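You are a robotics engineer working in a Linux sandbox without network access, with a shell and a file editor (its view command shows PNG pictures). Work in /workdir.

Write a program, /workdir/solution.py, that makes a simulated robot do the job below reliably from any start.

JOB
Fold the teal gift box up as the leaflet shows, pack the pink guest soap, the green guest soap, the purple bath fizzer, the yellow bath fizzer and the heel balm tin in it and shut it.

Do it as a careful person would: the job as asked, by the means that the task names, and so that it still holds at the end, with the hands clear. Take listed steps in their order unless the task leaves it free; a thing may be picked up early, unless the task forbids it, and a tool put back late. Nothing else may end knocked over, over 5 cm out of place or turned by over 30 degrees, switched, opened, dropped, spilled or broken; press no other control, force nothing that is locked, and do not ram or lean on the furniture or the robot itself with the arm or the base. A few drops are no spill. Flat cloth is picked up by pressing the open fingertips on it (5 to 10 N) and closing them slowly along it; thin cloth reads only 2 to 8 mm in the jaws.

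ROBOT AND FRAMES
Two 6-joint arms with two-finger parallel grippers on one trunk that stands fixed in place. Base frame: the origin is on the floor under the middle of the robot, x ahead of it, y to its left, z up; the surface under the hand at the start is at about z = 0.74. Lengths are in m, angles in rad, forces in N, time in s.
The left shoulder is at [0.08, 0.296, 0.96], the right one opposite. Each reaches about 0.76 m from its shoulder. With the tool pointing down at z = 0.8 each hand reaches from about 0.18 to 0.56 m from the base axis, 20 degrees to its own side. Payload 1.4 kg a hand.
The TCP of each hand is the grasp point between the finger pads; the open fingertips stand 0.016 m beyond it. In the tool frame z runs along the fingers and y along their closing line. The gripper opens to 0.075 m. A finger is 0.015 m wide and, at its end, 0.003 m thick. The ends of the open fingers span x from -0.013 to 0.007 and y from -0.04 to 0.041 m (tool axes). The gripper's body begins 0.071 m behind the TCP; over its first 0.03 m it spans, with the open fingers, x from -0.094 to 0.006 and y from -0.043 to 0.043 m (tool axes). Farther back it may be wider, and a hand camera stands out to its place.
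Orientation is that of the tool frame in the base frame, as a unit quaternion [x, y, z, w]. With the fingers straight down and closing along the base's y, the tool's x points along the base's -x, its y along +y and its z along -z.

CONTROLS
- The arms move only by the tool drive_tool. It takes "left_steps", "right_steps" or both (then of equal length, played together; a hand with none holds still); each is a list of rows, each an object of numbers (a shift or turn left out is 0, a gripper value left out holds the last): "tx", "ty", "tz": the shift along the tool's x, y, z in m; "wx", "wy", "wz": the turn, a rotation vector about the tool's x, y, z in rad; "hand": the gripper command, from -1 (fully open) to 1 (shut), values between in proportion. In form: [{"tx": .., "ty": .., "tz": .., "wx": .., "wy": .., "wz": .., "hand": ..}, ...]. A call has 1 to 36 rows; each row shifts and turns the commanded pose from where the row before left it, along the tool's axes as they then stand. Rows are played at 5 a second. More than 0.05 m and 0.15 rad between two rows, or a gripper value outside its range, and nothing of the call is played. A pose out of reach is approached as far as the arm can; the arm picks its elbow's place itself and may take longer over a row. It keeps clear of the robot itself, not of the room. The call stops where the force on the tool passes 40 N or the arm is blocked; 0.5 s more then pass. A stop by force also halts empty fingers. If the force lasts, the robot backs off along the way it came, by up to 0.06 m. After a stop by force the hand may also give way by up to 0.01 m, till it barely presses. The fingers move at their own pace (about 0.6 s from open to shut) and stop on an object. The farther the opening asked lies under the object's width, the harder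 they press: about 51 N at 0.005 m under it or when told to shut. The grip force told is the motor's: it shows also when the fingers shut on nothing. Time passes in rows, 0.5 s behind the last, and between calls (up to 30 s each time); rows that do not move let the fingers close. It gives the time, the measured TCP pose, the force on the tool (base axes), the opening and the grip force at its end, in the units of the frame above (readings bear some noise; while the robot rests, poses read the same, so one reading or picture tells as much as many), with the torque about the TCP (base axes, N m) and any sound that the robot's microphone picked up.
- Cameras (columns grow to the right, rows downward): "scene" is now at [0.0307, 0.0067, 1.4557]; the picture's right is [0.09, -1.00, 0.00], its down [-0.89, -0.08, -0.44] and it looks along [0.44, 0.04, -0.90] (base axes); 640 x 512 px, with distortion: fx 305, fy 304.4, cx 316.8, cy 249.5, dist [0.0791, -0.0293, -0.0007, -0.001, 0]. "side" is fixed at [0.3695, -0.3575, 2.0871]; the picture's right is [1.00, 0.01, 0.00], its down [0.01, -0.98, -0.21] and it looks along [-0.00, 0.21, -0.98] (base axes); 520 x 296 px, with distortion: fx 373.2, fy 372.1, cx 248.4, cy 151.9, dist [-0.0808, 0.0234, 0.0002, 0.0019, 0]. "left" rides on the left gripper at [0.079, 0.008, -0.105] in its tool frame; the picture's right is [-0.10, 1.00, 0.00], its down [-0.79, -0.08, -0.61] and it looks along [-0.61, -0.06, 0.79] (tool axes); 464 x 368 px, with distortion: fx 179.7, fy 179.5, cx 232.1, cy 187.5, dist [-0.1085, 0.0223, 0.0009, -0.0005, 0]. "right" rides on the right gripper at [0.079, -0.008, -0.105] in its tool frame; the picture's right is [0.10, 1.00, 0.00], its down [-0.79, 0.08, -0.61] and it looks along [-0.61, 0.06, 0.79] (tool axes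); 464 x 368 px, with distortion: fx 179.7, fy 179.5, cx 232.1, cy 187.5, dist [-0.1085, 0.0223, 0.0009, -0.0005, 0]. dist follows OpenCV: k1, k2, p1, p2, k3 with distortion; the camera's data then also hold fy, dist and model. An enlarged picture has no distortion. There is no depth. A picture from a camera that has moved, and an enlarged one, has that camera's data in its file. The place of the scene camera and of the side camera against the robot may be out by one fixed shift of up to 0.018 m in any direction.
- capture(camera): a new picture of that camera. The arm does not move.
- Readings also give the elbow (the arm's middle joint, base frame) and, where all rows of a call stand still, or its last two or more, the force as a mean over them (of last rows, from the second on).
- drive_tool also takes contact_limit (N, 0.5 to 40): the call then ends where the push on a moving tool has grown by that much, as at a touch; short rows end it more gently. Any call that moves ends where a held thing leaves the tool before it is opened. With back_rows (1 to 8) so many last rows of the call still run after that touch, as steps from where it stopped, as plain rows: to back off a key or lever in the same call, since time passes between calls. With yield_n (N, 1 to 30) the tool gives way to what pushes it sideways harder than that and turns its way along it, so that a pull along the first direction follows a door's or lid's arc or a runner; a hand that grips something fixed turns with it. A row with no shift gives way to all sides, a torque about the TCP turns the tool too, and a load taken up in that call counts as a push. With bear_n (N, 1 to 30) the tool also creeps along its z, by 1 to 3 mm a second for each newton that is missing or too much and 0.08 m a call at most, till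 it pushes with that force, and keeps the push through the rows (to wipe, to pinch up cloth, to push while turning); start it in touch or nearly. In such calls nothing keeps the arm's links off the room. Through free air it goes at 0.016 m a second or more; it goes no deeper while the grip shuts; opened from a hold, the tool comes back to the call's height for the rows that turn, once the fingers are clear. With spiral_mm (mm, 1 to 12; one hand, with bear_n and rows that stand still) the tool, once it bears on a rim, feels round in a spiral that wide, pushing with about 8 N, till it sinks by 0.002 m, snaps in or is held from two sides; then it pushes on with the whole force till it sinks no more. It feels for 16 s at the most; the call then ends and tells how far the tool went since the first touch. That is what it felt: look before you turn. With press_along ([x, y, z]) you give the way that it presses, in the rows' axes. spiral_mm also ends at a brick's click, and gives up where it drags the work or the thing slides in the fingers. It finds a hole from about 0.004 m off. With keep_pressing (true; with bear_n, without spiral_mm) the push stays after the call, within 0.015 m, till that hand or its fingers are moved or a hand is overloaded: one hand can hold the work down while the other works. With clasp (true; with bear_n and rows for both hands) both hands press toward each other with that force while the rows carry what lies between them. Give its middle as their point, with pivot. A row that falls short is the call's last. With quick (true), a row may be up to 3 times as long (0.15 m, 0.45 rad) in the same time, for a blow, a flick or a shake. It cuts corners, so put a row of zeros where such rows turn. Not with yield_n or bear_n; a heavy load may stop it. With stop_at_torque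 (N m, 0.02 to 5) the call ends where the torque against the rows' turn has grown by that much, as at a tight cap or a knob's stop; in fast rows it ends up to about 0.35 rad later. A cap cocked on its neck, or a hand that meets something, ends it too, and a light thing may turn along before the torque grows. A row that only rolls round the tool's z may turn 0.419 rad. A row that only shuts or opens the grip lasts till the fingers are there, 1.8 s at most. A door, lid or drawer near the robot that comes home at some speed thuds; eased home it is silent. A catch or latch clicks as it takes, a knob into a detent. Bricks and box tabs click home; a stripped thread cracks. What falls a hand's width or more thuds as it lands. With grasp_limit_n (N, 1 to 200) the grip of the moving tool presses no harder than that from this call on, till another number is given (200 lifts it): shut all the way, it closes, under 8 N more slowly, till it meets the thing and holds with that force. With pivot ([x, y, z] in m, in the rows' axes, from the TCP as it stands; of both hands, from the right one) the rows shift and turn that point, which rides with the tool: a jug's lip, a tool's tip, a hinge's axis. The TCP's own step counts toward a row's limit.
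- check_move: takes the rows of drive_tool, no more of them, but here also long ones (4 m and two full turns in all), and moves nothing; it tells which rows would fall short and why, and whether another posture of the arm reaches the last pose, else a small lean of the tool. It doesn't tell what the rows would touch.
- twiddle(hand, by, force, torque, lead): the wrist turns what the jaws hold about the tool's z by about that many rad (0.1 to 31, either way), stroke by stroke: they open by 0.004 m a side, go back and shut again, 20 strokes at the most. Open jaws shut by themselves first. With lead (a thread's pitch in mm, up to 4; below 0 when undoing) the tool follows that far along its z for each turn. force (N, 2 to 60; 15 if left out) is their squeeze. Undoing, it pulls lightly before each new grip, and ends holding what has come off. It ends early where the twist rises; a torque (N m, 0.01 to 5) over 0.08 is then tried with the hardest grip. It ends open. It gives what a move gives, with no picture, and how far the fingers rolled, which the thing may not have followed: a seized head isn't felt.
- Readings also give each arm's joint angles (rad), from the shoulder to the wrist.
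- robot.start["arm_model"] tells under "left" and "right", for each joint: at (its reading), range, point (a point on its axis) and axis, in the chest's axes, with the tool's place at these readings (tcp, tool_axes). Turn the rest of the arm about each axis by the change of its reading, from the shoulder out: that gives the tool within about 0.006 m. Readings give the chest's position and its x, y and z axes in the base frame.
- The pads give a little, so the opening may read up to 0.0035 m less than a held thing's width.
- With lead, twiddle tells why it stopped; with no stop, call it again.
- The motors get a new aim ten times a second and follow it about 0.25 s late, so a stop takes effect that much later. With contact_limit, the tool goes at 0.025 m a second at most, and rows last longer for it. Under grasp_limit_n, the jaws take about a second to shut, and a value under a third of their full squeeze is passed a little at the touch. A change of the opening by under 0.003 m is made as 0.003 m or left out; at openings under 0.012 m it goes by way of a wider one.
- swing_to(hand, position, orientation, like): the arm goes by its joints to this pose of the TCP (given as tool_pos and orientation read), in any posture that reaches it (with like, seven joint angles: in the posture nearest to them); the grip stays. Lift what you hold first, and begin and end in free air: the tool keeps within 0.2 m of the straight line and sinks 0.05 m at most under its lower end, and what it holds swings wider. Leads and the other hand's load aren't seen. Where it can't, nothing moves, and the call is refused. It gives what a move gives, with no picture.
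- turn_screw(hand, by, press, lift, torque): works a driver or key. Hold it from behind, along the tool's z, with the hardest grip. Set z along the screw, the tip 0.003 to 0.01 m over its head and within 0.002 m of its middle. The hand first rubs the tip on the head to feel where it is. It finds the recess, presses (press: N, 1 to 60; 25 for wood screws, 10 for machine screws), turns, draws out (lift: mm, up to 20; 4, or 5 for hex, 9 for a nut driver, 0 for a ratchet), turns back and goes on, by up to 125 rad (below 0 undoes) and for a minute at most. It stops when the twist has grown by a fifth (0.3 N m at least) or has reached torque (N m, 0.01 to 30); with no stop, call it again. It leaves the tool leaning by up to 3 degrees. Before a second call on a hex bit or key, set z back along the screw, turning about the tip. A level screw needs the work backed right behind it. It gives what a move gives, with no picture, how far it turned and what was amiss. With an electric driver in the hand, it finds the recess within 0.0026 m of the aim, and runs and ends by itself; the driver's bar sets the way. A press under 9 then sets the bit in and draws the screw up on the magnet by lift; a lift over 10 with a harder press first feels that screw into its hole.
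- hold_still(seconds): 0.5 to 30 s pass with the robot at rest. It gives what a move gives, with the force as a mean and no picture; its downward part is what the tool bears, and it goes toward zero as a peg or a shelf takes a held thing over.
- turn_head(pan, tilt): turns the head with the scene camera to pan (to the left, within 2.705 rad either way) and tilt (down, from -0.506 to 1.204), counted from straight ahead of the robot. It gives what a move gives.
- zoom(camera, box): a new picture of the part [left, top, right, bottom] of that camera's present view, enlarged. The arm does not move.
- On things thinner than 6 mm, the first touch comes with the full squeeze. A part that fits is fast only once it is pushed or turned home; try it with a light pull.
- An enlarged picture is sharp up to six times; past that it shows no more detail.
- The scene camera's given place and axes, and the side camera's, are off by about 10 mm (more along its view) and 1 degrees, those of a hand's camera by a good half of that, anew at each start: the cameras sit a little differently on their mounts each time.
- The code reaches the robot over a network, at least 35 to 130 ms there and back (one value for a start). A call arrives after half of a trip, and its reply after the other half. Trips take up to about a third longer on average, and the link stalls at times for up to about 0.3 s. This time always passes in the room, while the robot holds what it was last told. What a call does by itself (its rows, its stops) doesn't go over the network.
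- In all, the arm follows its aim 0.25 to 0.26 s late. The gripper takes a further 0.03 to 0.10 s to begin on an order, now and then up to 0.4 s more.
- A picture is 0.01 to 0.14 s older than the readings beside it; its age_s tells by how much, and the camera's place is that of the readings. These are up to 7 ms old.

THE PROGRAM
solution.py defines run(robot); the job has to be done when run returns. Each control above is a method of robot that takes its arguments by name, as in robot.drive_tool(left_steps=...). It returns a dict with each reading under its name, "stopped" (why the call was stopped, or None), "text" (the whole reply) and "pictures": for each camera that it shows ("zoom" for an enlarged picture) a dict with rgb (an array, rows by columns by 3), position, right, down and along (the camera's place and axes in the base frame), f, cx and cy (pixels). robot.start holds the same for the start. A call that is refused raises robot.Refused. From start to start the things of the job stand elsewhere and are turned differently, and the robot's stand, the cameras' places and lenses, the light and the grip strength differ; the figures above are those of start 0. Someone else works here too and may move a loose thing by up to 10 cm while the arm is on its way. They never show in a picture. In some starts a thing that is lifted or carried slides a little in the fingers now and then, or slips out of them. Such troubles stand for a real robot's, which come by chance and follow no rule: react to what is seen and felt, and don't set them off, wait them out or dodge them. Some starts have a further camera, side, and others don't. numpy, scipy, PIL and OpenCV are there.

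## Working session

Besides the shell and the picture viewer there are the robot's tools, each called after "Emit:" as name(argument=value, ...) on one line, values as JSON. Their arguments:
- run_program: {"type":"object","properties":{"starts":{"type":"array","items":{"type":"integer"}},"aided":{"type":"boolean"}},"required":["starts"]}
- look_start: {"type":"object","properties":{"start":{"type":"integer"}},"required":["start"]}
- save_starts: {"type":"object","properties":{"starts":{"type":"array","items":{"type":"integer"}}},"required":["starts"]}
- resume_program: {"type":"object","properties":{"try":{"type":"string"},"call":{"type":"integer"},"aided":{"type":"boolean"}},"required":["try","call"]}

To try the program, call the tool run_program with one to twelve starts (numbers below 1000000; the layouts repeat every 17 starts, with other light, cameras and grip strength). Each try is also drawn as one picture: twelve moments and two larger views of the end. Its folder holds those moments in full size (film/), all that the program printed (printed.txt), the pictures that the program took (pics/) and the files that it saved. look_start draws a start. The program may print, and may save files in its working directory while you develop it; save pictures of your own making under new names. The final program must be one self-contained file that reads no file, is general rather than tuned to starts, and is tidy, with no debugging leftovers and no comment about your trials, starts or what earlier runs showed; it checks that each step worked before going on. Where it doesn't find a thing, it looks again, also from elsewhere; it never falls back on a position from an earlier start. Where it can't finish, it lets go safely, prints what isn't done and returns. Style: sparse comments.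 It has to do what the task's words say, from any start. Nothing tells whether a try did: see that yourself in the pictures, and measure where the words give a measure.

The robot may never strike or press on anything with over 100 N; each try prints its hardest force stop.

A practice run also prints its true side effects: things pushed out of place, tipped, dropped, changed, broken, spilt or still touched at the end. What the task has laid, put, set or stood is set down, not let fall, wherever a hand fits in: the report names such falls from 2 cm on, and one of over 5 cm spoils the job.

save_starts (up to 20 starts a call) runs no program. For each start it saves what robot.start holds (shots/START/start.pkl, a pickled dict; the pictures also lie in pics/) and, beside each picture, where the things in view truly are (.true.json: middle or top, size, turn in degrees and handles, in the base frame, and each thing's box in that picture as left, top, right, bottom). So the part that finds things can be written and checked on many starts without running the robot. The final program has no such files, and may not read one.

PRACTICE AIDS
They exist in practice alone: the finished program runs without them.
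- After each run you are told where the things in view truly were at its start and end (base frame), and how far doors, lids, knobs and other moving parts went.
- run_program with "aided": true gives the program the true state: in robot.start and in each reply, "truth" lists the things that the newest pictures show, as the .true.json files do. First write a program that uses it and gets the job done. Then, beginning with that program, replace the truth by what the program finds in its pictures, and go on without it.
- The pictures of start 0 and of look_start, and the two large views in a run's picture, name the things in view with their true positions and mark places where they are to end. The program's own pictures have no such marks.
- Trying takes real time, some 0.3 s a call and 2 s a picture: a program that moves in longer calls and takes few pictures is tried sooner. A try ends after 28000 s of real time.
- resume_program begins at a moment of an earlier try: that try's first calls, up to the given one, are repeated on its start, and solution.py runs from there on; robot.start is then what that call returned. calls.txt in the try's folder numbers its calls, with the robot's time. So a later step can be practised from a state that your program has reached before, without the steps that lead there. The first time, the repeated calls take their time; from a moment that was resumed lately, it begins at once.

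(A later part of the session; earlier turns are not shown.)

Emit:
run_program(starts=[204,205,206,207,208,209,210,211,212,213,214,216])

```text
start 204: the program ran to its end; ended at 1107 s after 563 calls; force stops 0; side effects: none; picture: runs/100_start204/film.png
truly, at the start (base frame, m): teal gift box middle [0.372, -0.137, 0.741], turned 171.0 degrees; pink guest soap middle [0.31, 0.22, 0.753], turned -87.0 degrees; teal gift box inside top [0.372, -0.139, 0.743], turned 171.0 degrees; green guest soap middle [0.392, 0.138, 0.753], turned -87.0 degrees; purple bath fizzer middle [0.31, 0.138, 0.753], turned -90.0 degrees; yellow bath fizzer middle [0.392, 0.22, 0.753], turned -90.0 degrees; heel balm tin middle [0.472, 0.18, 0.753], turned -90.0 degrees; soap tray middle [0.39, 0.18, 0.745], turned -90.0 degrees; teal gift box right side middle [0.256, -0.118, 0.741], turned to 0.0 degrees (shut 90.0, open 0.0); teal gift box front wall middle [0.389, -0.031, 0.741], turned to -0.0 degrees (shut 90.0, open 0.0); teal gift box right front ear middle [0.273, -0.012, 0.741], turned to -0.0 degrees (shut 90.0, open 0.0); teal gift box wall top middle [0.393, -0.003, 0.741], turned to -0.0 degrees (shut 90.0, open 0.0); teal gift box inner wall middle [0.398, 0.026, 0.741], turned to -0.0 degrees (shut 90.0, open 0.0); teal gift box back wall middle [0.355, -0.243, 0.741], turned to -0.0 degrees (shut 90.0, open 0.0); teal gift box right back ear middle [0.239, -0.224, 0.741], turned to 0.0 degrees (shut 90.0, open 0.0); teal gift box left side middle [0.488, -0.156, 0.741], turned to 0.0 degrees (shut 90.0, open 0.0)
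truly, at the end (base frame, m): teal gift box middle [0.395, -0.094, 0.741], turned -179.0 degrees; pink guest soap middle [0.355, -0.069, 0.752], turned -89.0 degrees; teal gift box inside top [0.395, -0.096, 0.743], turned -179.0 degrees; green guest soap middle [0.428, -0.066, 0.752], turned -88.0 degrees; purple bath fizzer middle [0.394, -0.132, 0.752], turned -88.0 degrees; yellow bath fizzer middle [0.345, -0.122, 0.752], turned -88.0 degrees; heel balm tin middle [0.444, -0.119, 0.752], turned -87.0 degrees; soap tray middle [0.39, 0.18, 0.745], turned -90.0 degrees; teal gift box wall top middle [0.393, -0.016, 0.792], turned to 92.5 degrees (shut 90.0, open 0.0); teal gift box front wall middle [0.393, -0.012, 0.767], turned to 89.4 degrees (shut 90.0, open 0.0); teal gift box inner wall middle [0.394, -0.02, 0.767], turned to 86.7 degrees (shut 90.0, open 0.0); yellow t-shirt middle [0.659, 0.399, 0.782], its own corners (two of the hem, then the upper outer ends) [[0.659, 0.473, 0.745], [0.673, 0.4, 0.745], [0.566, 0.346, 0.745], [0.744, 0.449, 0.745]], the middle of its top edge [0.65, 0.32, 0.751], 19% lying open; teal gift box lid flap middle [0.394, -0.024, 0.765], turned to 85.0 degrees (shut 90.0, open 0.0); small washing basket middle [0.66, 0.4, 0.782], turned 180.0 degrees; teal gift box left front ear middle [0.456, -0.014, 0.767], turned to 89.6 degrees (shut 90.0, open 0.0)
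truly, parts that move: teal gift box right side turns from 90 (shut) to 0 (open) degrees: 0 at the start, 0 to 141.4 on the way, 89.7 at the end; teal gift box front wall turns from 90 (shut) to 0 (open) degrees: -0 at the start, -0.1 to 91.2 on the way, 89.4 at the end; teal gift box right front ear turns from 90 (shut) to 0 (open) degrees: -0 at the start, -10.8 to 150.3 on the way, 89.6 at the end; teal gift box wall top turns from 90 (shut) to 0 (open) degrees: -0 at the start, -0.3 to 97.4 on the way, 92.5 at the end; teal gift box inner wall turns from 90 (shut) to 0 (open) degrees: -0 at the start, -0 to 104.5 on the way, 86.7 at the end; teal gift box back wall turns from 90 (shut) to 0 (open) degrees: -0 at the start, -0.4 to 90.5 on the way, 87.7 at the end; teal gift box right back ear turns from 90 (shut) to 0 (open) degrees: 0 at the start, -11.1 to 149 on the way, 89.5 at the end; teal gift box left side turns from 90 (shut) to 0 (open) degrees: 0 at the start, 0 to 144 on the way, 89.7 at the end
The box is folded, packed and shut.

start 205: the program ran to its end; ended at 1107 s after 560 calls; force stops 2, the hardest at 40 N; side effects: none; picture: runs/100_start205/film.png
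truly, at the start (base frame, m): teal gift box middle [0.427, -0.32, 0.741], turned 178.0 degrees; pink guest soap middle [0.6, -0.019, 0.753], turned 95.0 degrees; teal gift box inside top [0.427, -0.322, 0.743], turned 178.0 degrees; green guest soap middle [0.516, 0.061, 0.753], turned 95.0 degrees; purple bath fizzer middle [0.598, 0.063, 0.753], turned 92.0 degrees; yellow bath fizzer middle [0.518, -0.021, 0.753], turned 92.0 degrees; heel balm tin middle [0.437, 0.017, 0.753], turned 92.0 degrees; teal gift box right side middle [0.31, -0.315, 0.741], turned to 0.0 degrees (shut 90.0, open 0.0); teal gift box right front ear middle [0.315, -0.208, 0.741], turned to -0.0 degrees (shut 90.0, open 0.0); teal gift box front wall middle [0.432, -0.213, 0.741], turned to -0.0 degrees (shut 90.0, open 0.0); teal gift box right back ear middle [0.306, -0.422, 0.741], turned to 0.0 degrees (shut 90.0, open 0.0); teal gift box back wall middle [0.423, -0.427, 0.741], turned to -0.0 degrees (shut 90.0, open 0.0); teal gift box wall top middle [0.433, -0.184, 0.741], turned to -0.0 degrees (shut 90.0, open 0.0); teal gift box inner wall middle [0.434, -0.156, 0.741], turned to -0.0 degrees (shut 90.0, open 0.0); teal gift box left side middle [0.544, -0.325, 0.741], turned to 0.0 degrees (shut 90.0, open 0.0); teal gift box left front ear middle [0.548, -0.218, 0.741], turned to -0.0 degrees (shut 90.0, open 0.0)
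truly, at the end (base frame, m): teal gift box middle [0.4, -0.164, 0.741], turned -178.0 degrees; pink guest soap middle [0.358, -0.128, 0.752], turned 92.0 degrees; teal gift box inside top [0.4, -0.166, 0.743], turned -178.0 degrees; green guest soap middle [0.43, -0.127, 0.752], turned 95.0 degrees; purple bath fizzer middle [0.398, -0.207, 0.752], turned 92.0 degrees; yellow bath fizzer middle [0.345, -0.193, 0.752], turned 88.0 degrees; heel balm tin middle [0.45, -0.19, 0.752], turned 95.0 degrees; teal gift box back wall middle [0.403, -0.247, 0.767], turned to 87.7 degrees (shut 90.0, open 0.0); teal gift box left back ear middle [0.465, -0.24, 0.767], turned to 89.5 degrees (shut 90.0, open 0.0); teal gift box right lid wing middle [0.314, -0.172, 0.769], turned to 94.4 degrees (shut 90.0, open 0.0); teal gift box lid middle [0.4, -0.171, 0.789], turned to 94.8 degrees (shut 90.0, open 0.0); teal gift box right side middle [0.308, -0.168, 0.767], turned to 89.7 degrees (shut 90.0, open 0.0)
truly, parts that move: teal gift box right side turns from 90 (shut) to 0 (open) degrees: 0 at the start, 0 to 138.8 on the way, 89.7 at the end; teal gift box right front ear turns from 90 (shut) to 0 (open) degrees: -0 at the start, -6.1 to 149.9 on the way, 89.6 at the end; teal gift box front wall turns from 90 (shut) to 0 (open) degrees: -0 at the start, -0.1 to 92 on the way, 89.4 at the end; teal gift box right back ear turns from 90 (shut) to 0 (open) degrees: 0 at the start, -6.2 to 148 on the way, 89.5 at the end; teal gift box back wall turns from 90 (shut) to 0 (open) degrees: -0 at the start, -0.2 to 90.5 on the way, 87.7 at the end; teal gift box wall top turns from 90 (shut) to 0 (open) degrees: -0 at the start, -0.3 to 91.4 on the way, 89.8 at the end; teal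 gift box inner wall turns from 90 (shut) to 0 (open) degrees: -0 at the start, -0 to 105.9 on the way, 89.4 at the end; teal gift box left side turns from 90 (shut) to 0 (open) degrees: 0 at the start, 0 to 140.5 on the way, 90.5 at the end
The box is folded, packed and shut.

start 206: the program ran to its end; ended at 1101 s after 571 calls; force stops 0; side effects: none; picture: runs/100_start206/film.png
truly, at the start (base frame, m): teal gift box middle [0.42, -0.166, 0.741], turned 170.0 degrees; pink guest soap middle [0.31, 0.17, 0.753], turned -87.0 degrees; teal gift box inside top [0.42, -0.167, 0.743], turned 170.0 degrees; green guest soap middle [0.392, 0.088, 0.753], turned -87.0 degrees; purple bath fizzer middle [0.31, 0.088, 0.753], turned -90.0 degrees; yellow bath fizzer middle [0.392, 0.17, 0.753], turned -90.0 degrees; heel balm tin middle [0.472, 0.13, 0.753], turned -90.0 degrees; soap tray middle [0.39, 0.13, 0.745], turned -90.0 degrees; teal gift box right front ear middle [0.325, -0.039, 0.741], turned to -0.0 degrees (shut 90.0, open 0.0); teal gift box right side middle [0.305, -0.144, 0.741], turned to 0.0 degrees (shut 90.0, open 0.0); teal gift box front wall middle [0.44, -0.06, 0.741], turned to -0.0 degrees (shut 90.0, open 0.0); teal gift box wall top middle [0.445, -0.032, 0.741], turned to -0.0 degrees (shut 90.0, open 0.0); teal gift box inner wall middle [0.45, -0.004, 0.741], turned to -0.0 degrees (shut 90.0, open 0.0); teal gift box right back ear middle [0.286, -0.249, 0.741], turned to 0.0 degrees (shut 90.0, open 0.0); teal gift box back wall middle [0.401, -0.271, 0.741], turned to -0.0 degrees (shut 90.0, open 0.0); teal gift box left front ear middle [0.555, -0.081, 0.741], turned to -0.0 degrees (shut 90.0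, open 0.0)
truly, at the end (base frame, m): teal gift box middle [0.397, -0.088, 0.741], turned -179.0 degrees; pink guest soap middle [0.362, -0.061, 0.752], turned -89.0 degrees; green guest soap middle [0.428, -0.058, 0.752], turned -90.0 degrees; purple bath fizzer middle [0.398, -0.124, 0.752], turned -89.0 degrees; yellow bath fizzer middle [0.348, -0.115, 0.752], turned -87.0 degrees; heel balm tin middle [0.447, -0.112, 0.752], turned -89.0 degrees; soap tray middle [0.389, 0.134, 0.745], turned -89.0 degrees; yellow t-shirt middle [0.659, 0.35, 0.782], its own corners (two of the hem, then the upper outer ends) [[0.659, 0.423, 0.745], [0.673, 0.35, 0.745], [0.566, 0.296, 0.745], [0.744, 0.399, 0.745]], the middle of its top edge [0.65, 0.27, 0.751], 19% lying open; small washing basket middle [0.66, 0.35, 0.782], turned -180.0 degrees; teal gift box wall top middle [0.396, -0.009, 0.792], turned to 92.2 degrees (shut 90.0, open 0.0); teal gift box right front ear middle [0.333, -0.01, 0.767], turned to 89.6 degrees (shut 90.0, open 0.0); teal gift box front wall middle [0.396, -0.006, 0.767], turned to 89.4 degrees (shut 90.0, open 0.0); teal gift box inner wall middle [0.396, -0.013, 0.767], turned to 87.0 degrees (shut 90.0, open 0.0); teal gift box lid flap middle [0.396, -0.017, 0.765], turned to 85.5 degrees (shut 90.0, open 0.0); teal gift box left front ear middle [0.458, -0.008, 0.767], turned to 89.6 degrees (shut 90.0, open 0.0); teal gift box right back ear middle [0.335, -0.167, 0.767], turned to 89.5 degrees (shut 90.0, open 0.0)
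truly, parts that move: teal gift box right front ear turns from 90 (shut) to 0 (open) degrees: -0 at the start, -4.4 to 149.2 on the way, 89.6 at the end; teal gift box right side turns from 90 (shut) to 0 (open) degrees: 0 at the start, 0 to 137.7 on the way, 89.7 at the end; teal gift box front wall turns from 90 (shut) to 0 (open) degrees: -0 at the start, -0.1 to 91.5 on the way, 89.4 at the end; teal gift box wall top turns from 90 (shut) to 0 (open) degrees: -0 at the start, -0.7 to 96.6 on the way, 92.2 at the end; teal gift box inner wall turns from 90 (shut) to 0 (open) degrees: -0 at the start, -0 to 101.8 on the way, 87 at the end; teal gift box right back ear turns from 90 (shut) to 0 (open) degrees: 0 at the start, -4.6 to 149 on the way, 89.5 at the end; teal gift box back wall turns from 90 (shut) to 0 (open) degrees: -0 at the start, -0.9 to 90.5 on the way, 88.1 at the end; teal gift box left front ear turns from 90 (shut) to 0 (open) degrees: -0 at the start, -22.8 to 145.8 on the way, 89.6 at the end
The box is folded, packed and shut.

start 207: the program ran to its end; ended at 1094 s after 577 calls; force stops 0; side effects: none; picture: runs/100_start207/film.png
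truly, at the start (base frame, m): teal gift box middle [0.299, -0.21, 0.741], turned 177.0 degrees; pink guest soap middle [0.466, 0.097, 0.753], turned 99.0 degrees; teal gift box inside top [0.299, -0.212, 0.743], turned 177.0 degrees; green guest soap middle [0.376, 0.17, 0.753], turned 99.0 degrees; purple bath fizzer middle [0.458, 0.179, 0.753], turned 96.0 degrees; yellow bath fizzer middle [0.385, 0.089, 0.753], turned 96.0 degrees; heel balm tin middle [0.301, 0.12, 0.753], turned 96.0 degrees; teal gift box front wall middle [0.305, -0.103, 0.741], turned to -0.0 degrees (shut 90.0, open 0.0); soap tray middle [0.383, 0.129, 0.745], turned 96.0 degrees; teal gift box wall top middle [0.307, -0.074, 0.741], turned to -0.0 degrees (shut 90.0, open 0.0); teal gift box inner wall middle [0.309, -0.046, 0.741], turned to -0.0 degrees (shut 90.0, open 0.0); teal gift box left front ear middle [0.422, -0.11, 0.741], turned to -0.0 degrees (shut 90.0, open 0.0); teal gift box right front ear middle [0.189, -0.096, 0.741], turned to -0.0 degrees (shut 90.0, open 0.0); teal gift box left side middle [0.416, -0.217, 0.741], turned to 0.0 degrees (shut 90.0, open 0.0); teal gift box right side middle [0.182, -0.203, 0.741], turned to 0.0 degrees (shut 90.0, open 0.0); teal gift box back wall middle [0.293, -0.317, 0.741], turned to -0.0 degrees (shut 90.0, open 0.0)
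truly, at the end (base frame, m): teal gift box middle [0.395, -0.089, 0.741], turned -179.0 degrees; pink guest soap middle [0.356, -0.063, 0.752], turned 92.0 degrees; green guest soap middle [0.43, -0.061, 0.752], turned 91.0 degrees; purple bath fizzer middle [0.395, -0.125, 0.752], turned 96.0 degrees; yellow bath fizzer middle [0.346, -0.118, 0.752], turned 97.0 degrees; heel balm tin middle [0.448, -0.116, 0.752], turned 113.0 degrees; soap tray middle [0.383, 0.129, 0.745], turned 96.0 degrees; yellow t-shirt middle [0.609, 0.349, 0.782], its own corners (two of the hem, then the upper outer ends) [[0.609, 0.423, 0.745], [0.623, 0.35, 0.745], [0.516, 0.296, 0.745], [0.694, 0.399, 0.745]], the middle of its top edge [0.6, 0.27, 0.751], 19% lying open; small washing basket middle [0.61, 0.35, 0.782], turned 180.0 degrees; teal gift box wall top middle [0.393, -0.01, 0.792], turned to 92.6 degrees (shut 90.0, open 0.0); teal gift box right front ear middle [0.331, -0.012, 0.767], turned to 89.6 degrees (shut 90.0, open 0.0); teal gift box front wall middle [0.393, -0.007, 0.767], turned to 89.5 degrees (shut 90.0, open 0.0); teal gift box inner wall middle [0.393, -0.014, 0.767], turned to 86.6 degrees (shut 90.0, open 0.0); teal gift box lid flap middle [0.393, -0.018, 0.765], turned to 85.0 degrees (shut 90.0, open 0.0); teal gift box left front ear middle [0.455, -0.009, 0.767], turned to 89.6 degrees (shut 90.0, open 0.0)
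truly, parts that move: teal gift box front wall turns from 90 (shut) to 0 (open) degrees: -0 at the start, -0.2 to 91.4 on the way, 89.5 at the end; teal gift box wall top turns from 90 (shut) to 0 (open) degrees: -0 at the start, -1.2 to 100.1 on the way, 92.6 at the end; teal gift box inner wall turns from 90 (shut) to 0 (open) degrees: -0 at the start, -0 to 106 on the way, 86.6 at the end; teal gift box left front ear turns from 90 (shut) to 0 (open) degrees: -0 at the start, -9.3 to 147.1 on the way, 89.6 at the end; teal gift box right front ear turns from 90 (shut) to 0 (open) degrees: -0 at the start, -17 to 150.1 on the way, 89.6 at the end; teal gift box left side turns from 90 (shut) to 0 (open) degrees: 0 at the start, 0 to 140.6 on the way, 90.9 at the end; teal gift box right side turns from 90 (shut) to 0 (open) degrees: 0 at the start, 0 to 144.1 on the way, 89.7 at the end; teal gift box back wall turns from 90 (shut) to 0 (open) degrees: -0 at the start, -1 to 90.5 on the way, 87.7 at the end
The box is folded, packed and shut.

start 208: the program ran to its end; ended at 510 s after 265 calls; force stops 1, the hardest at 73 N; side effects: gift box front is still touched; gift box inner is still touched; gift box right dust is still touched; picture: runs/100_start208/film.png
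truly, at the start (base frame, m): teal gift box middle [0.413, -0.161, 0.741], turned 170.0 degrees; pink guest soap middle [0.31, 0.17, 0.753], turned -87.0 degrees; teal gift box inside top [0.412, -0.163, 0.743], turned 170.0 degrees; green guest soap middle [0.392, 0.088, 0.753], turned -87.0 degrees; purple bath fizzer middle [0.31, 0.088, 0.753], turned -90.0 degrees; yellow bath fizzer middle [0.392, 0.17, 0.753], turned -90.0 degrees; heel balm tin middle [0.472, 0.13, 0.753], turned -90.0 degrees; soap tray middle [0.39, 0.13, 0.745], turned -90.0 degrees; teal gift box right side middle [0.297, -0.142, 0.741], turned to 0.0 degrees (shut 90.0, open 0.0); teal gift box right front ear middle [0.315, -0.036, 0.741], turned to -0.0 degrees (shut 90.0, open 0.0); teal gift box right back ear middle [0.279, -0.247, 0.741], turned to 0.0 degrees (shut 90.0, open 0.0); teal gift box front wall middle [0.431, -0.056, 0.741], turned to -0.0 degrees (shut 90.0, open 0.0); teal gift box inner wall middle [0.44, 0.001, 0.741], turned to -0.0 degrees (shut 90.0, open 0.0); teal gift box wall top middle [0.436, -0.027, 0.741], turned to -0.0 degrees (shut 90.0, open 0.0); teal gift box back wall middle [0.395, -0.267, 0.741], turned to -0.0 degrees (shut 90.0, open 0.0); teal gift box right lid wing middle [0.272, -0.353, 0.741], turned to 0.0 degrees (shut 90.0, open 0.0)
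truly, at the end (base frame, m): teal gift box middle [0.298, 0.277, 0.9], turned -178.0 degrees; pink guest soap middle [0.31, 0.17, 0.753], turned -87.0 degrees; teal gift box inside top [0.298, 0.275, 0.9], turned -178.0 degrees; green guest soap middle [0.392, 0.088, 0.753], turned -87.0 degrees; purple bath fizzer middle [0.31, 0.088, 0.753], turned -90.0 degrees; yellow bath fizzer middle [0.392, 0.17, 0.753], turned -90.0 degrees; heel balm tin middle [0.472, 0.13, 0.753], turned -90.0 degrees; teal gift box front wall middle [0.304, 0.341, 0.957], turned to 87.9 degrees (shut 90.0, open 0.0); teal gift box inner wall middle [0.304, 0.325, 0.955], turned to 83.3 degrees (shut 90.0, open 0.0); teal gift box wall top middle [0.308, 0.328, 0.98], turned to 73.8 degrees (shut 90.0, open 0.0); teal gift box right front ear middle [0.242, 0.335, 0.965], turned to 89.5 degrees (shut 90.0, open 0.0); teal gift box left front ear middle [0.366, 0.339, 0.947], turned to 89.5 degrees (shut 90.0, open 0.0); teal gift box right side middle [0.21, 0.264, 0.936], turned to 89.1 degrees (shut 90.0, open 0.0); teal gift box left side middle [0.392, 0.269, 0.91], turned to 89.2 degrees (shut 90.0, open 0.0); teal gift box right back ear middle [0.236, 0.191, 0.898], turned to 85.3 degrees (shut 90.0, open 0.0); teal gift box left back ear middle [0.361, 0.195, 0.88], turned to 85.5 degrees (shut 90.0, open 0.0)
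truly, parts that move: teal gift box right side turns from 90 (shut) to 0 (open) degrees: 0 at the start, 0 to 138 on the way, 89.1 at the end; teal gift box right front ear turns from 90 (shut) to 0 (open) degrees: -0 at the start, -4.9 to 149.7 on the way, 89.5 at the end; teal gift box right back ear turns from 90 (shut) to 0 (open) degrees: 0 at the start, -5 to 148.3 on the way, 85.3 at the end; teal gift box front wall turns from 90 (shut) to 0 (open) degrees: -0 at the start, -0.1 to 91.7 on the way, 87.9 at the end; teal gift box inner wall turns from 90 (shut) to 0 (open) degrees: -0 at the start, -0.1 to 86.7 on the way, 83.3 at the end; teal gift box wall top turns from 90 (shut) to 0 (open) degrees: -0 at the start, -0.3 to 93.1 on the way, 73.8 at the end; teal gift box back wall turns from 90 (shut) to 0 (open) degrees: -0 at the start, -1.4 to 9.8 on the way, -1.2 at the end; teal gift box right lid wing turns from 90 (shut) to 0 (open) degrees: 0 at the start, 0 to 0 on the way, 0 at the end
Stopped: the box cannot be made out. Not done: roll the inner wall over and lock its tabs; fold the lid's wings and flap up; raise the back wall; pack the treats; shut the lid; put the tray back.

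start 209: the program ran to its end; ended at 1152 s after 574 calls; force stops 0; side effects: none; picture: runs/100_start209/film.png
truly, at the start (base frame, m): teal gift box middle [0.441, -0.243, 0.741], turned 174.0 degrees; pink guest soap middle [0.451, 0.084, 0.753], turned -82.0 degrees; teal gift box inside top [0.441, -0.245, 0.743], turned 174.0 degrees; green guest soap middle [0.54, 0.009, 0.753], turned -82.0 degrees; purple bath fizzer middle [0.458, 0.002, 0.753], turned -85.0 degrees; yellow bath fizzer middle [0.532, 0.091, 0.753], turned -85.0 degrees; heel balm tin middle [0.616, 0.059, 0.753], turned -85.0 degrees; teal gift box right side middle [0.325, -0.231, 0.741], turned to 0.0 degrees (shut 90.0, open 0.0); teal gift box right front ear middle [0.336, -0.124, 0.741], turned to -0.0 degrees (shut 90.0, open 0.0); teal gift box right back ear middle [0.314, -0.337, 0.741], turned to 0.0 degrees (shut 90.0, open 0.0); teal gift box inner wall middle [0.458, -0.079, 0.741], turned to -0.0 degrees (shut 90.0, open 0.0); soap tray middle [0.534, 0.051, 0.745], turned -85.0 degrees; teal gift box front wall middle [0.453, -0.136, 0.741], turned to -0.0 degrees (shut 90.0, open 0.0); teal gift box wall top middle [0.455, -0.108, 0.741], turned to -0.0 degrees (shut 90.0, open 0.0); teal gift box back wall middle [0.43, -0.35, 0.741], turned to -0.0 degrees (shut 90.0, open 0.0); teal gift box right lid wing middle [0.313, -0.443, 0.741], turned to 0.0 degrees (shut 90.0, open 0.0)
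truly, at the end (base frame, m): teal gift box middle [0.396, -0.143, 0.741], turned 179.0 degrees; pink guest soap middle [0.359, -0.112, 0.752], turned -92.0 degrees; teal gift box inside top [0.396, -0.145, 0.743], turned 179.0 degrees; green guest soap middle [0.43, -0.112, 0.752], turned -89.0 degrees; purple bath fizzer middle [0.393, -0.184, 0.752], turned -84.0 degrees; yellow bath fizzer middle [0.341, -0.171, 0.752], turned -88.0 degrees; heel balm tin middle [0.445, -0.17, 0.752], turned -82.0 degrees; teal gift box back wall middle [0.395, -0.226, 0.767], turned to 87.7 degrees (shut 90.0, open 0.0); teal gift box left back ear middle [0.458, -0.223, 0.767], turned to 89.5 degrees (shut 90.0, open 0.0); teal gift box right lid wing middle [0.313, -0.147, 0.77], turned to 101.2 degrees (shut 90.0, open 0.0); teal gift box right side middle [0.304, -0.143, 0.767], turned to 89.7 degrees (shut 90.0, open 0.0); teal gift box lid middle [0.396, -0.151, 0.789], turned to 94.7 degrees (shut 90.0, open 0.0); soap tray middle [0.532, 0.052, 0.745], turned -84.0 degrees
truly, parts that move: teal gift box right side turns from 90 (shut) to 0 (open) degrees: 0 at the start, 0 to 140.6 on the way, 89.7 at the end; teal gift box right front ear turns from 90 (shut) to 0 (open) degrees: -0 at the start, -9.2 to 149.1 on the way, 89.6 at the end; teal gift box right back ear turns from 90 (shut) to 0 (open) degrees: 0 at the start, -9.4 to 148.3 on the way, 89.5 at the end; teal gift box inner wall turns from 90 (shut) to 0 (open) degrees: -0 at the start, -0 to 107.5 on the way, 87.5 at the end; teal gift box front wall turns from 90 (shut) to 0 (open) degrees: -0 at the start, -0.1 to 91.4 on the way, 89.4 at the end; teal gift box wall top turns from 90 (shut) to 0 (open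) degrees: -0 at the start, -0.3 to 95.5 on the way, 91.7 at the end; teal gift box back wall turns from 90 (shut) to 0 (open) degrees: -0 at the start, -0.3 to 90.5 on the way, 87.7 at the end; teal gift box right lid wing turns from 90 (shut) to 0 (open) degrees: 0 at the start, 0 to 172 on the way, 101.2 at the end
The box is folded, packed and shut.

start 210: the program ran to its end; ended at 1066 s after 563 calls; force stops 0; side effects: none; picture: runs/100_start210/film.png
truly, at the start (base frame, m): teal gift box middle [0.485, -0.113, 0.741], turned -159.0 degrees; pink guest soap middle [0.41, 0.22, 0.753], turned -87.0 degrees; teal gift box inside top [0.486, -0.114, 0.743], turned -159.0 degrees; green guest soap middle [0.492, 0.138, 0.753], turned -87.0 degrees; purple bath fizzer middle [0.41, 0.138, 0.753], turned -90.0 degrees; yellow bath fizzer middle [0.492, 0.22, 0.753], turned -90.0 degrees; heel balm tin middle [0.572, 0.18, 0.753], turned -90.0 degrees; teal gift box right front ear middle [0.337, -0.055, 0.741], turned to -0.0 degrees (shut 90.0, open 0.0); teal gift box right side middle [0.376, -0.155, 0.741], turned to 0.0 degrees (shut 90.0, open 0.0); teal gift box front wall middle [0.446, -0.013, 0.741], turned to -0.0 degrees (shut 90.0, open 0.0); teal gift box wall top middle [0.436, 0.014, 0.741], turned to -0.0 degrees (shut 90.0, open 0.0); teal gift box inner wall middle [0.425, 0.04, 0.741], turned to -0.0 degrees (shut 90.0, open 0.0); teal gift box right back ear middle [0.415, -0.255, 0.741], turned to 0.0 degrees (shut 90.0, open 0.0); soap tray middle [0.49, 0.18, 0.745], turned -90.0 degrees; teal gift box back wall middle [0.524, -0.213, 0.741], turned to -0.0 degrees (shut 90.0, open 0.0); teal gift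 box left front ear middle [0.555, 0.03, 0.741], turned to -0.0 degrees (shut 90.0, open 0.0)
truly, at the end (base frame, m): teal gift box middle [0.398, -0.082, 0.741], turned 180.0 degrees; pink guest soap middle [0.364, -0.057, 0.752], turned -90.0 degrees; teal gift box inside top [0.398, -0.084, 0.743], turned 180.0 degrees; green guest soap middle [0.433, -0.057, 0.752], turned -90.0 degrees; yellow bath fizzer middle [0.348, -0.11, 0.752], turned -89.0 degrees; heel balm tin middle [0.446, -0.11, 0.752], turned -89.0 degrees; soap tray middle [0.49, 0.181, 0.745], turned -90.0 degrees; teal gift box wall top middle [0.398, -0.004, 0.792], turned to 91.1 degrees (shut 90.0, open 0.0); teal gift box right front ear middle [0.336, -0.004, 0.767], turned to 89.6 degrees (shut 90.0, open 0.0); teal gift box front wall middle [0.398, 0.0, 0.767], turned to 89.4 degrees (shut 90.0, open 0.0); teal gift box inner wall middle [0.398, -0.008, 0.767], turned to 88.1 degrees (shut 90.0, open 0.0); teal gift box lid flap middle [0.398, -0.012, 0.765], turned to 85.0 degrees (shut 90.0, open 0.0); teal gift box right back ear middle [0.335, -0.161, 0.767], turned to 89.5 degrees (shut 90.0, open 0.0); teal gift box left front ear middle [0.461, -0.004, 0.767], turned to 89.6 degrees (shut 90.0, open 0.0); teal gift box back wall middle [0.398, -0.165, 0.767], turned to 87.7 degrees (shut 90.0, open 0.0)
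truly, parts that move: teal gift box right front ear turns from 90 (shut) to 0 (open) degrees: -0 at the start, -4.8 to 150.2 on the way, 89.6 at the end; teal gift box right side turns from 90 (shut) to 0 (open) degrees: 0 at the start, 0 to 138 on the way, 90.1 at the end; teal gift box front wall turns from 90 (shut) to 0 (open) degrees: -0 at the start, -0.2 to 92 on the way, 89.4 at the end; teal gift box wall top turns from 90 (shut) to 0 (open) degrees: -0 at the start, -0.4 to 93.6 on the way, 91.1 at the end; teal gift box inner wall turns from 90 (shut) to 0 (open) degrees: -0 at the start, -0 to 107.4 on the way, 88.1 at the end; teal gift box right back ear turns from 90 (shut) to 0 (open) degrees: 0 at the start, -5 to 147.4 on the way, 89.5 at the end; teal gift box back wall turns from 90 (shut) to 0 (open) degrees: -0 at the start, -0.4 to 90.5 on the way, 87.7 at the end; teal gift box left front ear turns from 90 (shut) to 0 (open) degrees: -0 at the start, -10.8 to 149.1 on the way, 89.6 at the end
The box is folded, packed and shut.

start 211: the program ran to its end; ended at 1116 s after 588 calls; force stops 0; side effects: none; picture: runs/100_start211/film.png
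truly, at the start (base frame, m): teal gift box middle [0.474, -0.176, 0.741], turned -172.0 degrees; pink guest soap middle [0.41, 0.22, 0.753], turned -87.0 degrees; teal gift box inside top [0.474, -0.177, 0.743], turned -172.0 degrees; green guest soap middle [0.492, 0.138, 0.753], turned -87.0 degrees; purple bath fizzer middle [0.41, 0.138, 0.753], turned -90.0 degrees; yellow bath fizzer middle [0.492, 0.22, 0.753], turned -90.0 degrees; heel balm tin middle [0.572, 0.18, 0.753], turned -90.0 degrees; teal gift box right front ear middle [0.342, -0.087, 0.741], turned to -0.0 degrees (shut 90.0, open 0.0); teal gift box right side middle [0.358, -0.193, 0.741], turned to 0.0 degrees (shut 90.0, open 0.0); teal gift box front wall middle [0.458, -0.07, 0.741], turned to -0.0 degrees (shut 90.0, open 0.0); teal gift box wall top middle [0.454, -0.041, 0.741], turned to -0.0 degrees (shut 90.0, open 0.0); teal gift box inner wall middle [0.449, -0.013, 0.741], turned to -0.0 degrees (shut 90.0, open 0.0); teal gift box right back ear middle [0.374, -0.299, 0.741], turned to 0.0 degrees (shut 90.0, open 0.0); soap tray middle [0.49, 0.18, 0.745], turned -90.0 degrees; teal gift box back wall middle [0.489, -0.282, 0.741], turned to -0.0 degrees (shut 90.0, open 0.0); teal gift box left front ear middle [0.574, -0.052, 0.741], turned to -0.0 degrees (shut 90.0, open 0.0)
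truly, at the end (base frame, m): teal gift box middle [0.396, -0.082, 0.741], turned -178.0 degrees; pink guest soap middle [0.359, -0.055, 0.752], turned -88.0 degrees; teal gift box inside top [0.396, -0.084, 0.743], turned -178.0 degrees; green guest soap middle [0.43, -0.053, 0.752], turned -88.0 degrees; purple bath fizzer middle [0.397, -0.117, 0.752], turned -88.0 degrees; yellow bath fizzer middle [0.348, -0.111, 0.752], turned -86.0 degrees; heel balm tin middle [0.447, -0.107, 0.752], turned -89.0 degrees; soap tray middle [0.49, 0.18, 0.745], turned -90.0 degrees; teal gift box wall top middle [0.394, -0.004, 0.793], turned to 89.1 degrees (shut 90.0, open 0.0); teal gift box front wall middle [0.394, -0.001, 0.767], turned to 89.4 degrees (shut 90.0, open 0.0); teal gift box inner wall middle [0.394, -0.008, 0.768], turned to 90.1 degrees (shut 90.0, open 0.0); teal gift box lid flap middle [0.394, -0.012, 0.765], turned to 86.1 degrees (shut 90.0, open 0.0); teal gift box left front ear middle [0.456, -0.002, 0.767], turned to 89.6 degrees (shut 90.0, open 0.0)
truly, parts that move: teal gift box right front ear turns from 90 (shut) to 0 (open) degrees: -0 at the start, -7 to 150 on the way, 89.6 at the end; teal gift box right side turns from 90 (shut) to 0 (open) degrees: 0 at the start, 0 to 139.6 on the way, 89.6 at the end; teal gift box front wall turns from 90 (shut) to 0 (open) degrees: -0 at the start, -1.3 to 93.2 on the way, 89.4 at the end; teal gift box wall top turns from 90 (shut) to 0 (open) degrees: -0 at the start, -3 to 97.6 on the way, 89.1 at the end; teal gift box inner wall turns from 90 (shut) to 0 (open) degrees: -0 at the start, -0 to 125.8 on the way, 90.1 at the end; teal gift box right back ear turns from 90 (shut) to 0 (open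) degrees: 0 at the start, -7.2 to 147.3 on the way, 89.5 at the end; teal gift box back wall turns from 90 (shut) to 0 (open) degrees: -0 at the start, -0.4 to 90.5 on the way, 88.6 at the end; teal gift box left front ear turns from 90 (shut) to 0 (open) degrees: -0 at the start, -10.6 to 149.3 on the way, 89.6 at the end
The box is folded, packed and shut.

start 212: the program ran to its end; ended at 1133 s after 589 calls; force stops 0; side effects: none; picture: runs/100_start212/film.png
truly, at the start (base frame, m): teal gift box middle [0.42, -0.257, 0.741], turned 175.0 degrees; pink guest soap middle [0.36, 0.07, 0.753], turned -87.0 degrees; teal gift box inside top [0.42, -0.259, 0.743], turned 175.0 degrees; green guest soap middle [0.442, -0.012, 0.753], turned -87.0 degrees; purple bath fizzer middle [0.36, -0.012, 0.753], turned -90.0 degrees; yellow bath fizzer middle [0.442, 0.07, 0.753], turned -90.0 degrees; heel balm tin middle [0.522, 0.03, 0.753], turned -90.0 degrees; teal gift box right side middle [0.304, -0.246, 0.741], turned to 0.0 degrees (shut 90.0, open 0.0); teal gift box right back ear middle [0.294, -0.353, 0.741], turned to 0.0 degrees (shut 90.0, open 0.0); teal gift box back wall middle [0.411, -0.364, 0.741], turned to -0.0 degrees (shut 90.0, open 0.0); teal gift box right front ear middle [0.314, -0.139, 0.741], turned to -0.0 degrees (shut 90.0, open 0.0); teal gift box front wall middle [0.43, -0.15, 0.741], turned to -0.0 degrees (shut 90.0, open 0.0); teal gift box wall top middle [0.433, -0.121, 0.741], turned to -0.0 degrees (shut 90.0, open 0.0); teal gift box left side middle [0.537, -0.268, 0.741], turned to 0.0 degrees (shut 90.0, open 0.0); teal gift box inner wall middle [0.435, -0.093, 0.741], turned to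 -0.0 degrees (shut 90.0, open 0.0); teal gift box right lid wing middle [0.295, -0.459, 0.741], turned to 0.0 degrees (shut 90.0, open 0.0)
truly, at the end (base frame, m): teal gift box middle [0.398, -0.157, 0.741], turned -178.0 degrees; pink guest soap middle [0.359, -0.128, 0.752], turned -88.0 degrees; teal gift box inside top [0.398, -0.159, 0.743], turned -178.0 degrees; green guest soap middle [0.432, -0.127, 0.752], turned -88.0 degrees; purple bath fizzer middle [0.397, -0.192, 0.752], turned -88.0 degrees; yellow bath fizzer middle [0.35, -0.183, 0.752], turned -88.0 degrees; heel balm tin middle [0.449, -0.179, 0.752], turned -88.0 degrees; soap tray middle [0.44, 0.032, 0.745], turned -90.0 degrees; teal gift box back wall middle [0.401, -0.24, 0.767], turned to 87.7 degrees (shut 90.0, open 0.0); teal gift box left back ear middle [0.464, -0.234, 0.767], turned to 89.5 degrees (shut 90.0, open 0.0); yellow t-shirt middle [0.709, 0.249, 0.782], its own corners (two of the hem, then the upper outer ends) [[0.709, 0.323, 0.745], [0.723, 0.25, 0.745], [0.616, 0.196, 0.745], [0.794, 0.299, 0.745]], the middle of its top edge [0.7, 0.17, 0.751], 19% lying open; small washing basket middle [0.71, 0.25, 0.782], turned 180.0 degrees; teal gift box wall top middle [0.396, -0.079, 0.792], turned to 92.4 degrees (shut 90.0, open 0.0)
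truly, parts that move: teal gift box right side turns from 90 (shut) to 0 (open) degrees: 0 at the start, 0 to 138.5 on the way, 89.7 at the end; teal gift box right back ear turns from 90 (shut) to 0 (open) degrees: 0 at the start, -5.7 to 148.8 on the way, 89.5 at the end; teal gift box back wall turns from 90 (shut) to 0 (open) degrees: -0 at the start, -0.2 to 90.5 on the way, 87.7 at the end; teal gift box right front ear turns from 90 (shut) to 0 (open) degrees: -0 at the start, -5.6 to 149.6 on the way, 89.6 at the end; teal gift box front wall turns from 90 (shut) to 0 (open) degrees: -0 at the start, -0.1 to 91.3 on the way, 89.5 at the end; teal gift box wall top turns from 90 (shut) to 0 (open) degrees: -0 at the start, -0.4 to 97.6 on the way, 92.4 at the end; teal gift box left side turns from 90 (shut) to 0 (open) degrees: 0 at the start, 0 to 144.7 on the way, 89.7 at the end; teal gift box inner wall turns from 90 (shut) to 0 (open) degrees: -0 at the start, -0 to 106.6 on the way, 86.8 at the end
The box is folded, packed and shut.

start 213: the program ran to its end; ended at 697 s after 363 calls; force stops 0; side effects: none; picture: runs/100_start213/film.png
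truly, at the start (base frame, m): teal gift box middle [0.463, -0.099, 0.741], turned -150.0 degrees; pink guest soap middle [0.41, 0.27, 0.753], turned -87.0 degrees; teal gift box inside top [0.464, -0.1, 0.743], turned -150.0 degrees; green guest soap middle [0.492, 0.188, 0.753], turned -87.0 degrees; purple bath fizzer middle [0.41, 0.188, 0.753], turned -90.0 degrees; yellow bath fizzer middle [0.492, 0.27, 0.753], turned -90.0 degrees; heel balm tin middle [0.572, 0.23, 0.753], turned -90.0 degrees; teal gift box right front ear middle [0.308, -0.064, 0.741], turned to -0.0 degrees (shut 90.0, open 0.0); teal gift box inner wall middle [0.381, 0.044, 0.741], turned to -0.0 degrees (shut 90.0, open 0.0); teal gift box wall top middle [0.395, 0.019, 0.741], turned to -0.0 degrees (shut 90.0, open 0.0); soap tray middle [0.49, 0.23, 0.745], turned -90.0 degrees; teal gift box front wall middle [0.409, -0.006, 0.741], turned to -0.0 degrees (shut 90.0, open 0.0); teal gift box right side middle [0.361, -0.157, 0.741], turned to 0.0 degrees (shut 90.0, open 0.0); teal gift box left front ear middle [0.511, 0.053, 0.741], turned to -0.0 degrees (shut 90.0, open 0.0); teal gift box right back ear middle [0.415, -0.25, 0.741], turned to 0.0 degrees (shut 90.0, open 0.0); teal gift box back wall middle [0.516, -0.192, 0.741], turned to -0.0 degrees (shut 90.0, open 0.0)
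truly, at the end (base frame, m): teal gift box middle [0.351, -0.119, 0.742], turned 153.0 degrees; pink guest soap middle [0.41, 0.27, 0.753], turned -87.0 degrees; teal gift box inside top [0.35, -0.12, 0.743], turned 153.0 degrees; green guest soap middle [0.492, 0.188, 0.753], turned -87.0 degrees; purple bath fizzer middle [0.41, 0.188, 0.753], turned -90.0 degrees; yellow bath fizzer middle [0.492, 0.27, 0.753], turned -90.0 degrees; heel balm tin middle [0.572, 0.23, 0.753], turned -90.0 degrees; teal gift box lid flap middle [0.21, -0.391, 0.742], turned to 0.1 degrees (shut 90.0, open 0.0); teal gift box left lid wing middle [0.348, -0.357, 0.744], turned to 7.4 degrees (shut 90.0, open 0.0); soap tray middle [0.49, 0.23, 0.745], turned -90.0 degrees; teal gift box lid middle [0.255, -0.305, 0.741], turned to 0.0 degrees (shut 90.0, open 0.0); teal gift box left back ear middle [0.37, -0.219, 0.767], turned to 86.9 degrees (shut 90.0, open 0.0); teal gift box right lid wing middle [0.159, -0.259, 0.742], turned to 0.1 degrees (shut 90.0, open 0.0); teal gift box back wall middle [0.302, -0.214, 0.742], turned to -0.0 degrees (shut 90.0, open 0.0); teal gift box right front ear middle [0.331, -0.021, 0.767], turned to 89.6 degrees (shut 90.0, open 0.0); teal gift box right back ear middle [0.258, -0.161, 0.767], turned to 86.1 degrees (shut 90.0, open 0.0)
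truly, parts that move: teal gift box right front ear turns from 90 (shut) to 0 (open) degrees: -0 at the start, -3.4 to 149.7 on the way, 89.6 at the end; teal gift box inner wall turns from 90 (shut) to 0 (open) degrees: -0 at the start, -0 to 107.7 on the way, 85.1 at the end; teal gift box wall top turns from 90 (shut) to 0 (open) degrees: -0 at the start, -1.8 to 97 on the way, 94.1 at the end; teal gift box front wall turns from 90 (shut) to 0 (open) degrees: -0 at the start, -0.4 to 91.2 on the way, 89.5 at the end; teal gift box right side turns from 90 (shut) to 0 (open) degrees: 0 at the start, 0 to 137 on the way, 89.7 at the end; teal gift box left front ear turns from 90 (shut) to 0 (open) degrees: -0 at the start, -21.6 to 148.2 on the way, 89.6 at the end; teal gift box right back ear turns from 90 (shut) to 0 (open) degrees: 0 at the start, -3.5 to 149.2 on the way, 86.1 at the end; teal gift box back wall turns from 90 (shut) to 0 (open) degrees: -0 at the start, -0.3 to 0.1 on the way, -0 at the end
Stopped: the far wing does not stay up. Not done: fold the lid's wings and flap up; raise the back wall; pack the treats; shut the lid; put the tray back.

start 214: the program ran to its end; ended at 1150 s after 573 calls; force stops 0; side effects: none; picture: runs/100_start214/film.png
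truly, at the start (base frame, m): teal gift box middle [0.466, -0.238, 0.741], turned -172.0 degrees; pink guest soap middle [0.394, 0.106, 0.753], turned -85.0 degrees; teal gift box inside top [0.466, -0.24, 0.743], turned -172.0 degrees; green guest soap middle [0.479, 0.027, 0.753], turned -85.0 degrees; purple bath fizzer middle [0.397, 0.024, 0.753], turned -88.0 degrees; yellow bath fizzer middle [0.475, 0.109, 0.753], turned -88.0 degrees; heel balm tin middle [0.557, 0.072, 0.753], turned -88.0 degrees; teal gift box right front ear middle [0.335, -0.148, 0.741], turned to -0.0 degrees (shut 90.0, open 0.0); teal gift box right side middle [0.35, -0.254, 0.741], turned to 0.0 degrees (shut 90.0, open 0.0); teal gift box front wall middle [0.451, -0.132, 0.741], turned to -0.0 degrees (shut 90.0, open 0.0); teal gift box wall top middle [0.447, -0.103, 0.741], turned to -0.0 degrees (shut 90.0, open 0.0); teal gift box inner wall middle [0.443, -0.075, 0.741], turned to -0.0 degrees (shut 90.0, open 0.0); teal gift box right back ear middle [0.365, -0.36, 0.741], turned to 0.0 degrees (shut 90.0, open 0.0); teal gift box back wall middle [0.481, -0.344, 0.741], turned to -0.0 degrees (shut 90.0, open 0.0); teal gift box left front ear middle [0.567, -0.115, 0.741], turned to -0.0 degrees (shut 90.0, open 0.0); teal gift box left side middle [0.582, -0.221, 0.741], turned to 0.0 degrees (shut 90.0, open 0.0)
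truly, at the end (base frame, m): teal gift box middle [0.397, -0.116, 0.741], turned -178.0 degrees; pink guest soap middle [0.36, -0.086, 0.752], turned -89.0 degrees; teal gift box inside top [0.397, -0.118, 0.743], turned -178.0 degrees; green guest soap middle [0.43, -0.083, 0.752], turned -87.0 degrees; purple bath fizzer middle [0.395, -0.152, 0.752], turned -56.0 degrees; yellow bath fizzer middle [0.345, -0.144, 0.752], turned -88.0 degrees; heel balm tin middle [0.445, -0.138, 0.752], turned -85.0 degrees; soap tray middle [0.472, 0.073, 0.745], turned -88.0 degrees; teal gift box right back ear middle [0.337, -0.197, 0.767], turned to 89.5 degrees (shut 90.0, open 0.0); teal gift box wall top middle [0.394, -0.038, 0.792], turned to 91.7 degrees (shut 90.0, open 0.0); teal gift box back wall middle [0.401, -0.199, 0.767], turned to 87.7 degrees (shut 90.0, open 0.0); teal gift box right front ear middle [0.332, -0.04, 0.767], turned to 89.6 degrees (shut 90.0, open 0.0); teal gift box front wall middle [0.394, -0.034, 0.767], turned to 89.5 degrees (shut 90.0, open 0.0); teal gift box inner wall middle [0.394, -0.042, 0.767], turned to 87.5 degrees (shut 90.0, open 0.0); teal gift box lid flap middle [0.394, -0.046, 0.765], turned to 85.0 degrees (shut 90.0, open 0.0)
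truly, parts that move: teal gift box right front ear turns from 90 (shut) to 0 (open) degrees: -0 at the start, -17.5 to 149.4 on the way, 89.6 at the end; teal gift box right side turns from 90 (shut) to 0 (open) degrees: 0 at the start, 0 to 144.4 on the way, 89.7 at the end; teal gift box front wall turns from 90 (shut) to 0 (open) degrees: -0 at the start, -0.1 to 91.3 on the way, 89.5 at the end; teal gift box wall top turns from 90 (shut) to 0 (open) degrees: -0 at the start, -1 to 96.2 on the way, 91.7 at the end; teal gift box inner wall turns from 90 (shut) to 0 (open) degrees: -0 at the start, -0 to 106.6 on the way, 87.5 at the end; teal gift box right back ear turns from 90 (shut) to 0 (open) degrees: 0 at the start, -17.7 to 148.2 on the way, 89.5 at the end; teal gift box back wall turns from 90 (shut) to 0 (open) degrees: -0 at the start, -0.2 to 90.5 on the way, 87.7 at the end; teal gift box left front ear turns from 90 (shut) to 0 (open) degrees: -0 at the start, -15.4 to 149.3 on the way, 89.6 at the end
The box is folded, packed and shut.

start 216: the program ran to its end; ended at 449 s after 239 calls; force stops 1, the hardest at 55 N; side effects: gift box front is still touched; gift box inner is still touched; gift box right dust is still touched; picture: runs/100_start216/film.png
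truly, at the start (base frame, m): teal gift box middle [0.471, -0.276, 0.741], turned 179.0 degrees; pink guest soap middle [0.41, 0.12, 0.753], turned -87.0 degrees; teal gift box inside top [0.471, -0.278, 0.743], turned 179.0 degrees; green guest soap middle [0.492, 0.038, 0.753], turned -87.0 degrees; purple bath fizzer middle [0.41, 0.038, 0.753], turned -90.0 degrees; yellow bath fizzer middle [0.492, 0.12, 0.753], turned -90.0 degrees; heel balm tin middle [0.572, 0.08, 0.753], turned -90.0 degrees; teal gift box right front ear middle [0.356, -0.167, 0.741], turned to -0.0 degrees (shut 90.0, open 0.0); teal gift box right side middle [0.354, -0.275, 0.741], turned to 0.0 degrees (shut 90.0, open 0.0); teal gift box front wall middle [0.473, -0.169, 0.741], turned to -0.0 degrees (shut 90.0, open 0.0); teal gift box wall top middle [0.473, -0.14, 0.741], turned to -0.0 degrees (shut 90.0, open 0.0); teal gift box inner wall middle [0.474, -0.112, 0.741], turned to -0.0 degrees (shut 90.0, open 0.0); teal gift box right back ear middle [0.352, -0.381, 0.741], turned to 0.0 degrees (shut 90.0, open 0.0); teal gift box back wall middle [0.469, -0.384, 0.741], turned to -0.0 degrees (shut 90.0, open 0.0); teal gift box left front ear middle [0.59, -0.171, 0.741], turned to -0.0 degrees (shut 90.0, open 0.0); teal gift box left side middle [0.588, -0.278, 0.741], turned to 0.0 degrees (shut 90.0, open 0.0)
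truly, at the end (base frame, m): teal gift box middle [0.298, 0.271, 0.904], turned -177.0 degrees; pink guest soap middle [0.389, 0.14, 0.753], turned -86.0 degrees; teal gift box inside top [0.299, 0.269, 0.905], turned -177.0 degrees; green guest soap middle [0.47, 0.057, 0.753], turned -88.0 degrees; purple bath fizzer middle [0.388, 0.058, 0.753], turned -90.0 degrees; yellow bath fizzer middle [0.471, 0.139, 0.753], turned -90.0 degrees; heel balm tin middle [0.55, 0.099, 0.753], turned -90.0 degrees; teal gift box front wall middle [0.316, 0.338, 0.956], turned to 88.0 degrees (shut 90.0, open 0.0); teal gift box inner wall middle [0.316, 0.322, 0.954], turned to 83.3 degrees (shut 90.0, open 0.0); teal gift box wall top middle [0.326, 0.326, 0.977], turned to 74.4 degrees (shut 90.0, open 0.0); teal gift box right front ear middle [0.258, 0.331, 0.978], turned to 89.5 degrees (shut 90.0, open 0.0); teal gift box left front ear middle [0.373, 0.338, 0.93], turned to 89.5 degrees (shut 90.0, open 0.0); teal gift box right side middle [0.223, 0.257, 0.961], turned to 89.1 degrees (shut 90.0, open 0.0); teal gift box left side middle [0.393, 0.267, 0.89], turned to 89.1 degrees (shut 90.0, open 0.0); teal gift box right back ear middle [0.242, 0.184, 0.921], turned to 85.6 degrees (shut 90.0, open 0.0); teal gift box left back ear middle [0.359, 0.19, 0.872], turned to 84.8 degrees (shut 90.0, open 0.0)
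truly, parts that move: teal gift box right front ear turns from 90 (shut) to 0 (open) degrees: -0 at the start, -16.3 to 149.9 on the way, 89.5 at the end; teal gift box right side turns from 90 (shut) to 0 (open) degrees: 0 at the start, 0 to 143.8 on the way, 89.1 at the end; teal gift box front wall turns from 90 (shut) to 0 (open) degrees: -0 at the start, -0.1 to 91.8 on the way, 88 at the end; teal gift box wall top turns from 90 (shut) to 0 (open) degrees: -0 at the start, -0.4 to 95.5 on the way, 74.4 at the end; teal gift box inner wall turns from 90 (shut) to 0 (open) degrees: -0 at the start, -0 to 88.5 on the way, 83.3 at the end; teal gift box right back ear turns from 90 (shut) to 0 (open) degrees: 0 at the start, -16.6 to 148.5 on the way, 85.6 at the end; teal gift box back wall turns from 90 (shut) to 0 (open) degrees: -0 at the start, -1.2 to 9.6 on the way, -0.7 at the end; teal gift box left front ear turns from 90 (shut) to 0 (open) degrees: -0 at the start, -14.9 to 148.1 on the way, 89.5 at the end
Stopped: the tabs do not click into their slots. Not done: roll the inner wall over and lock its tabs; fold the lid's wings and flap up; raise the back wall; pack the treats; shut the lid; put the tray back.
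```

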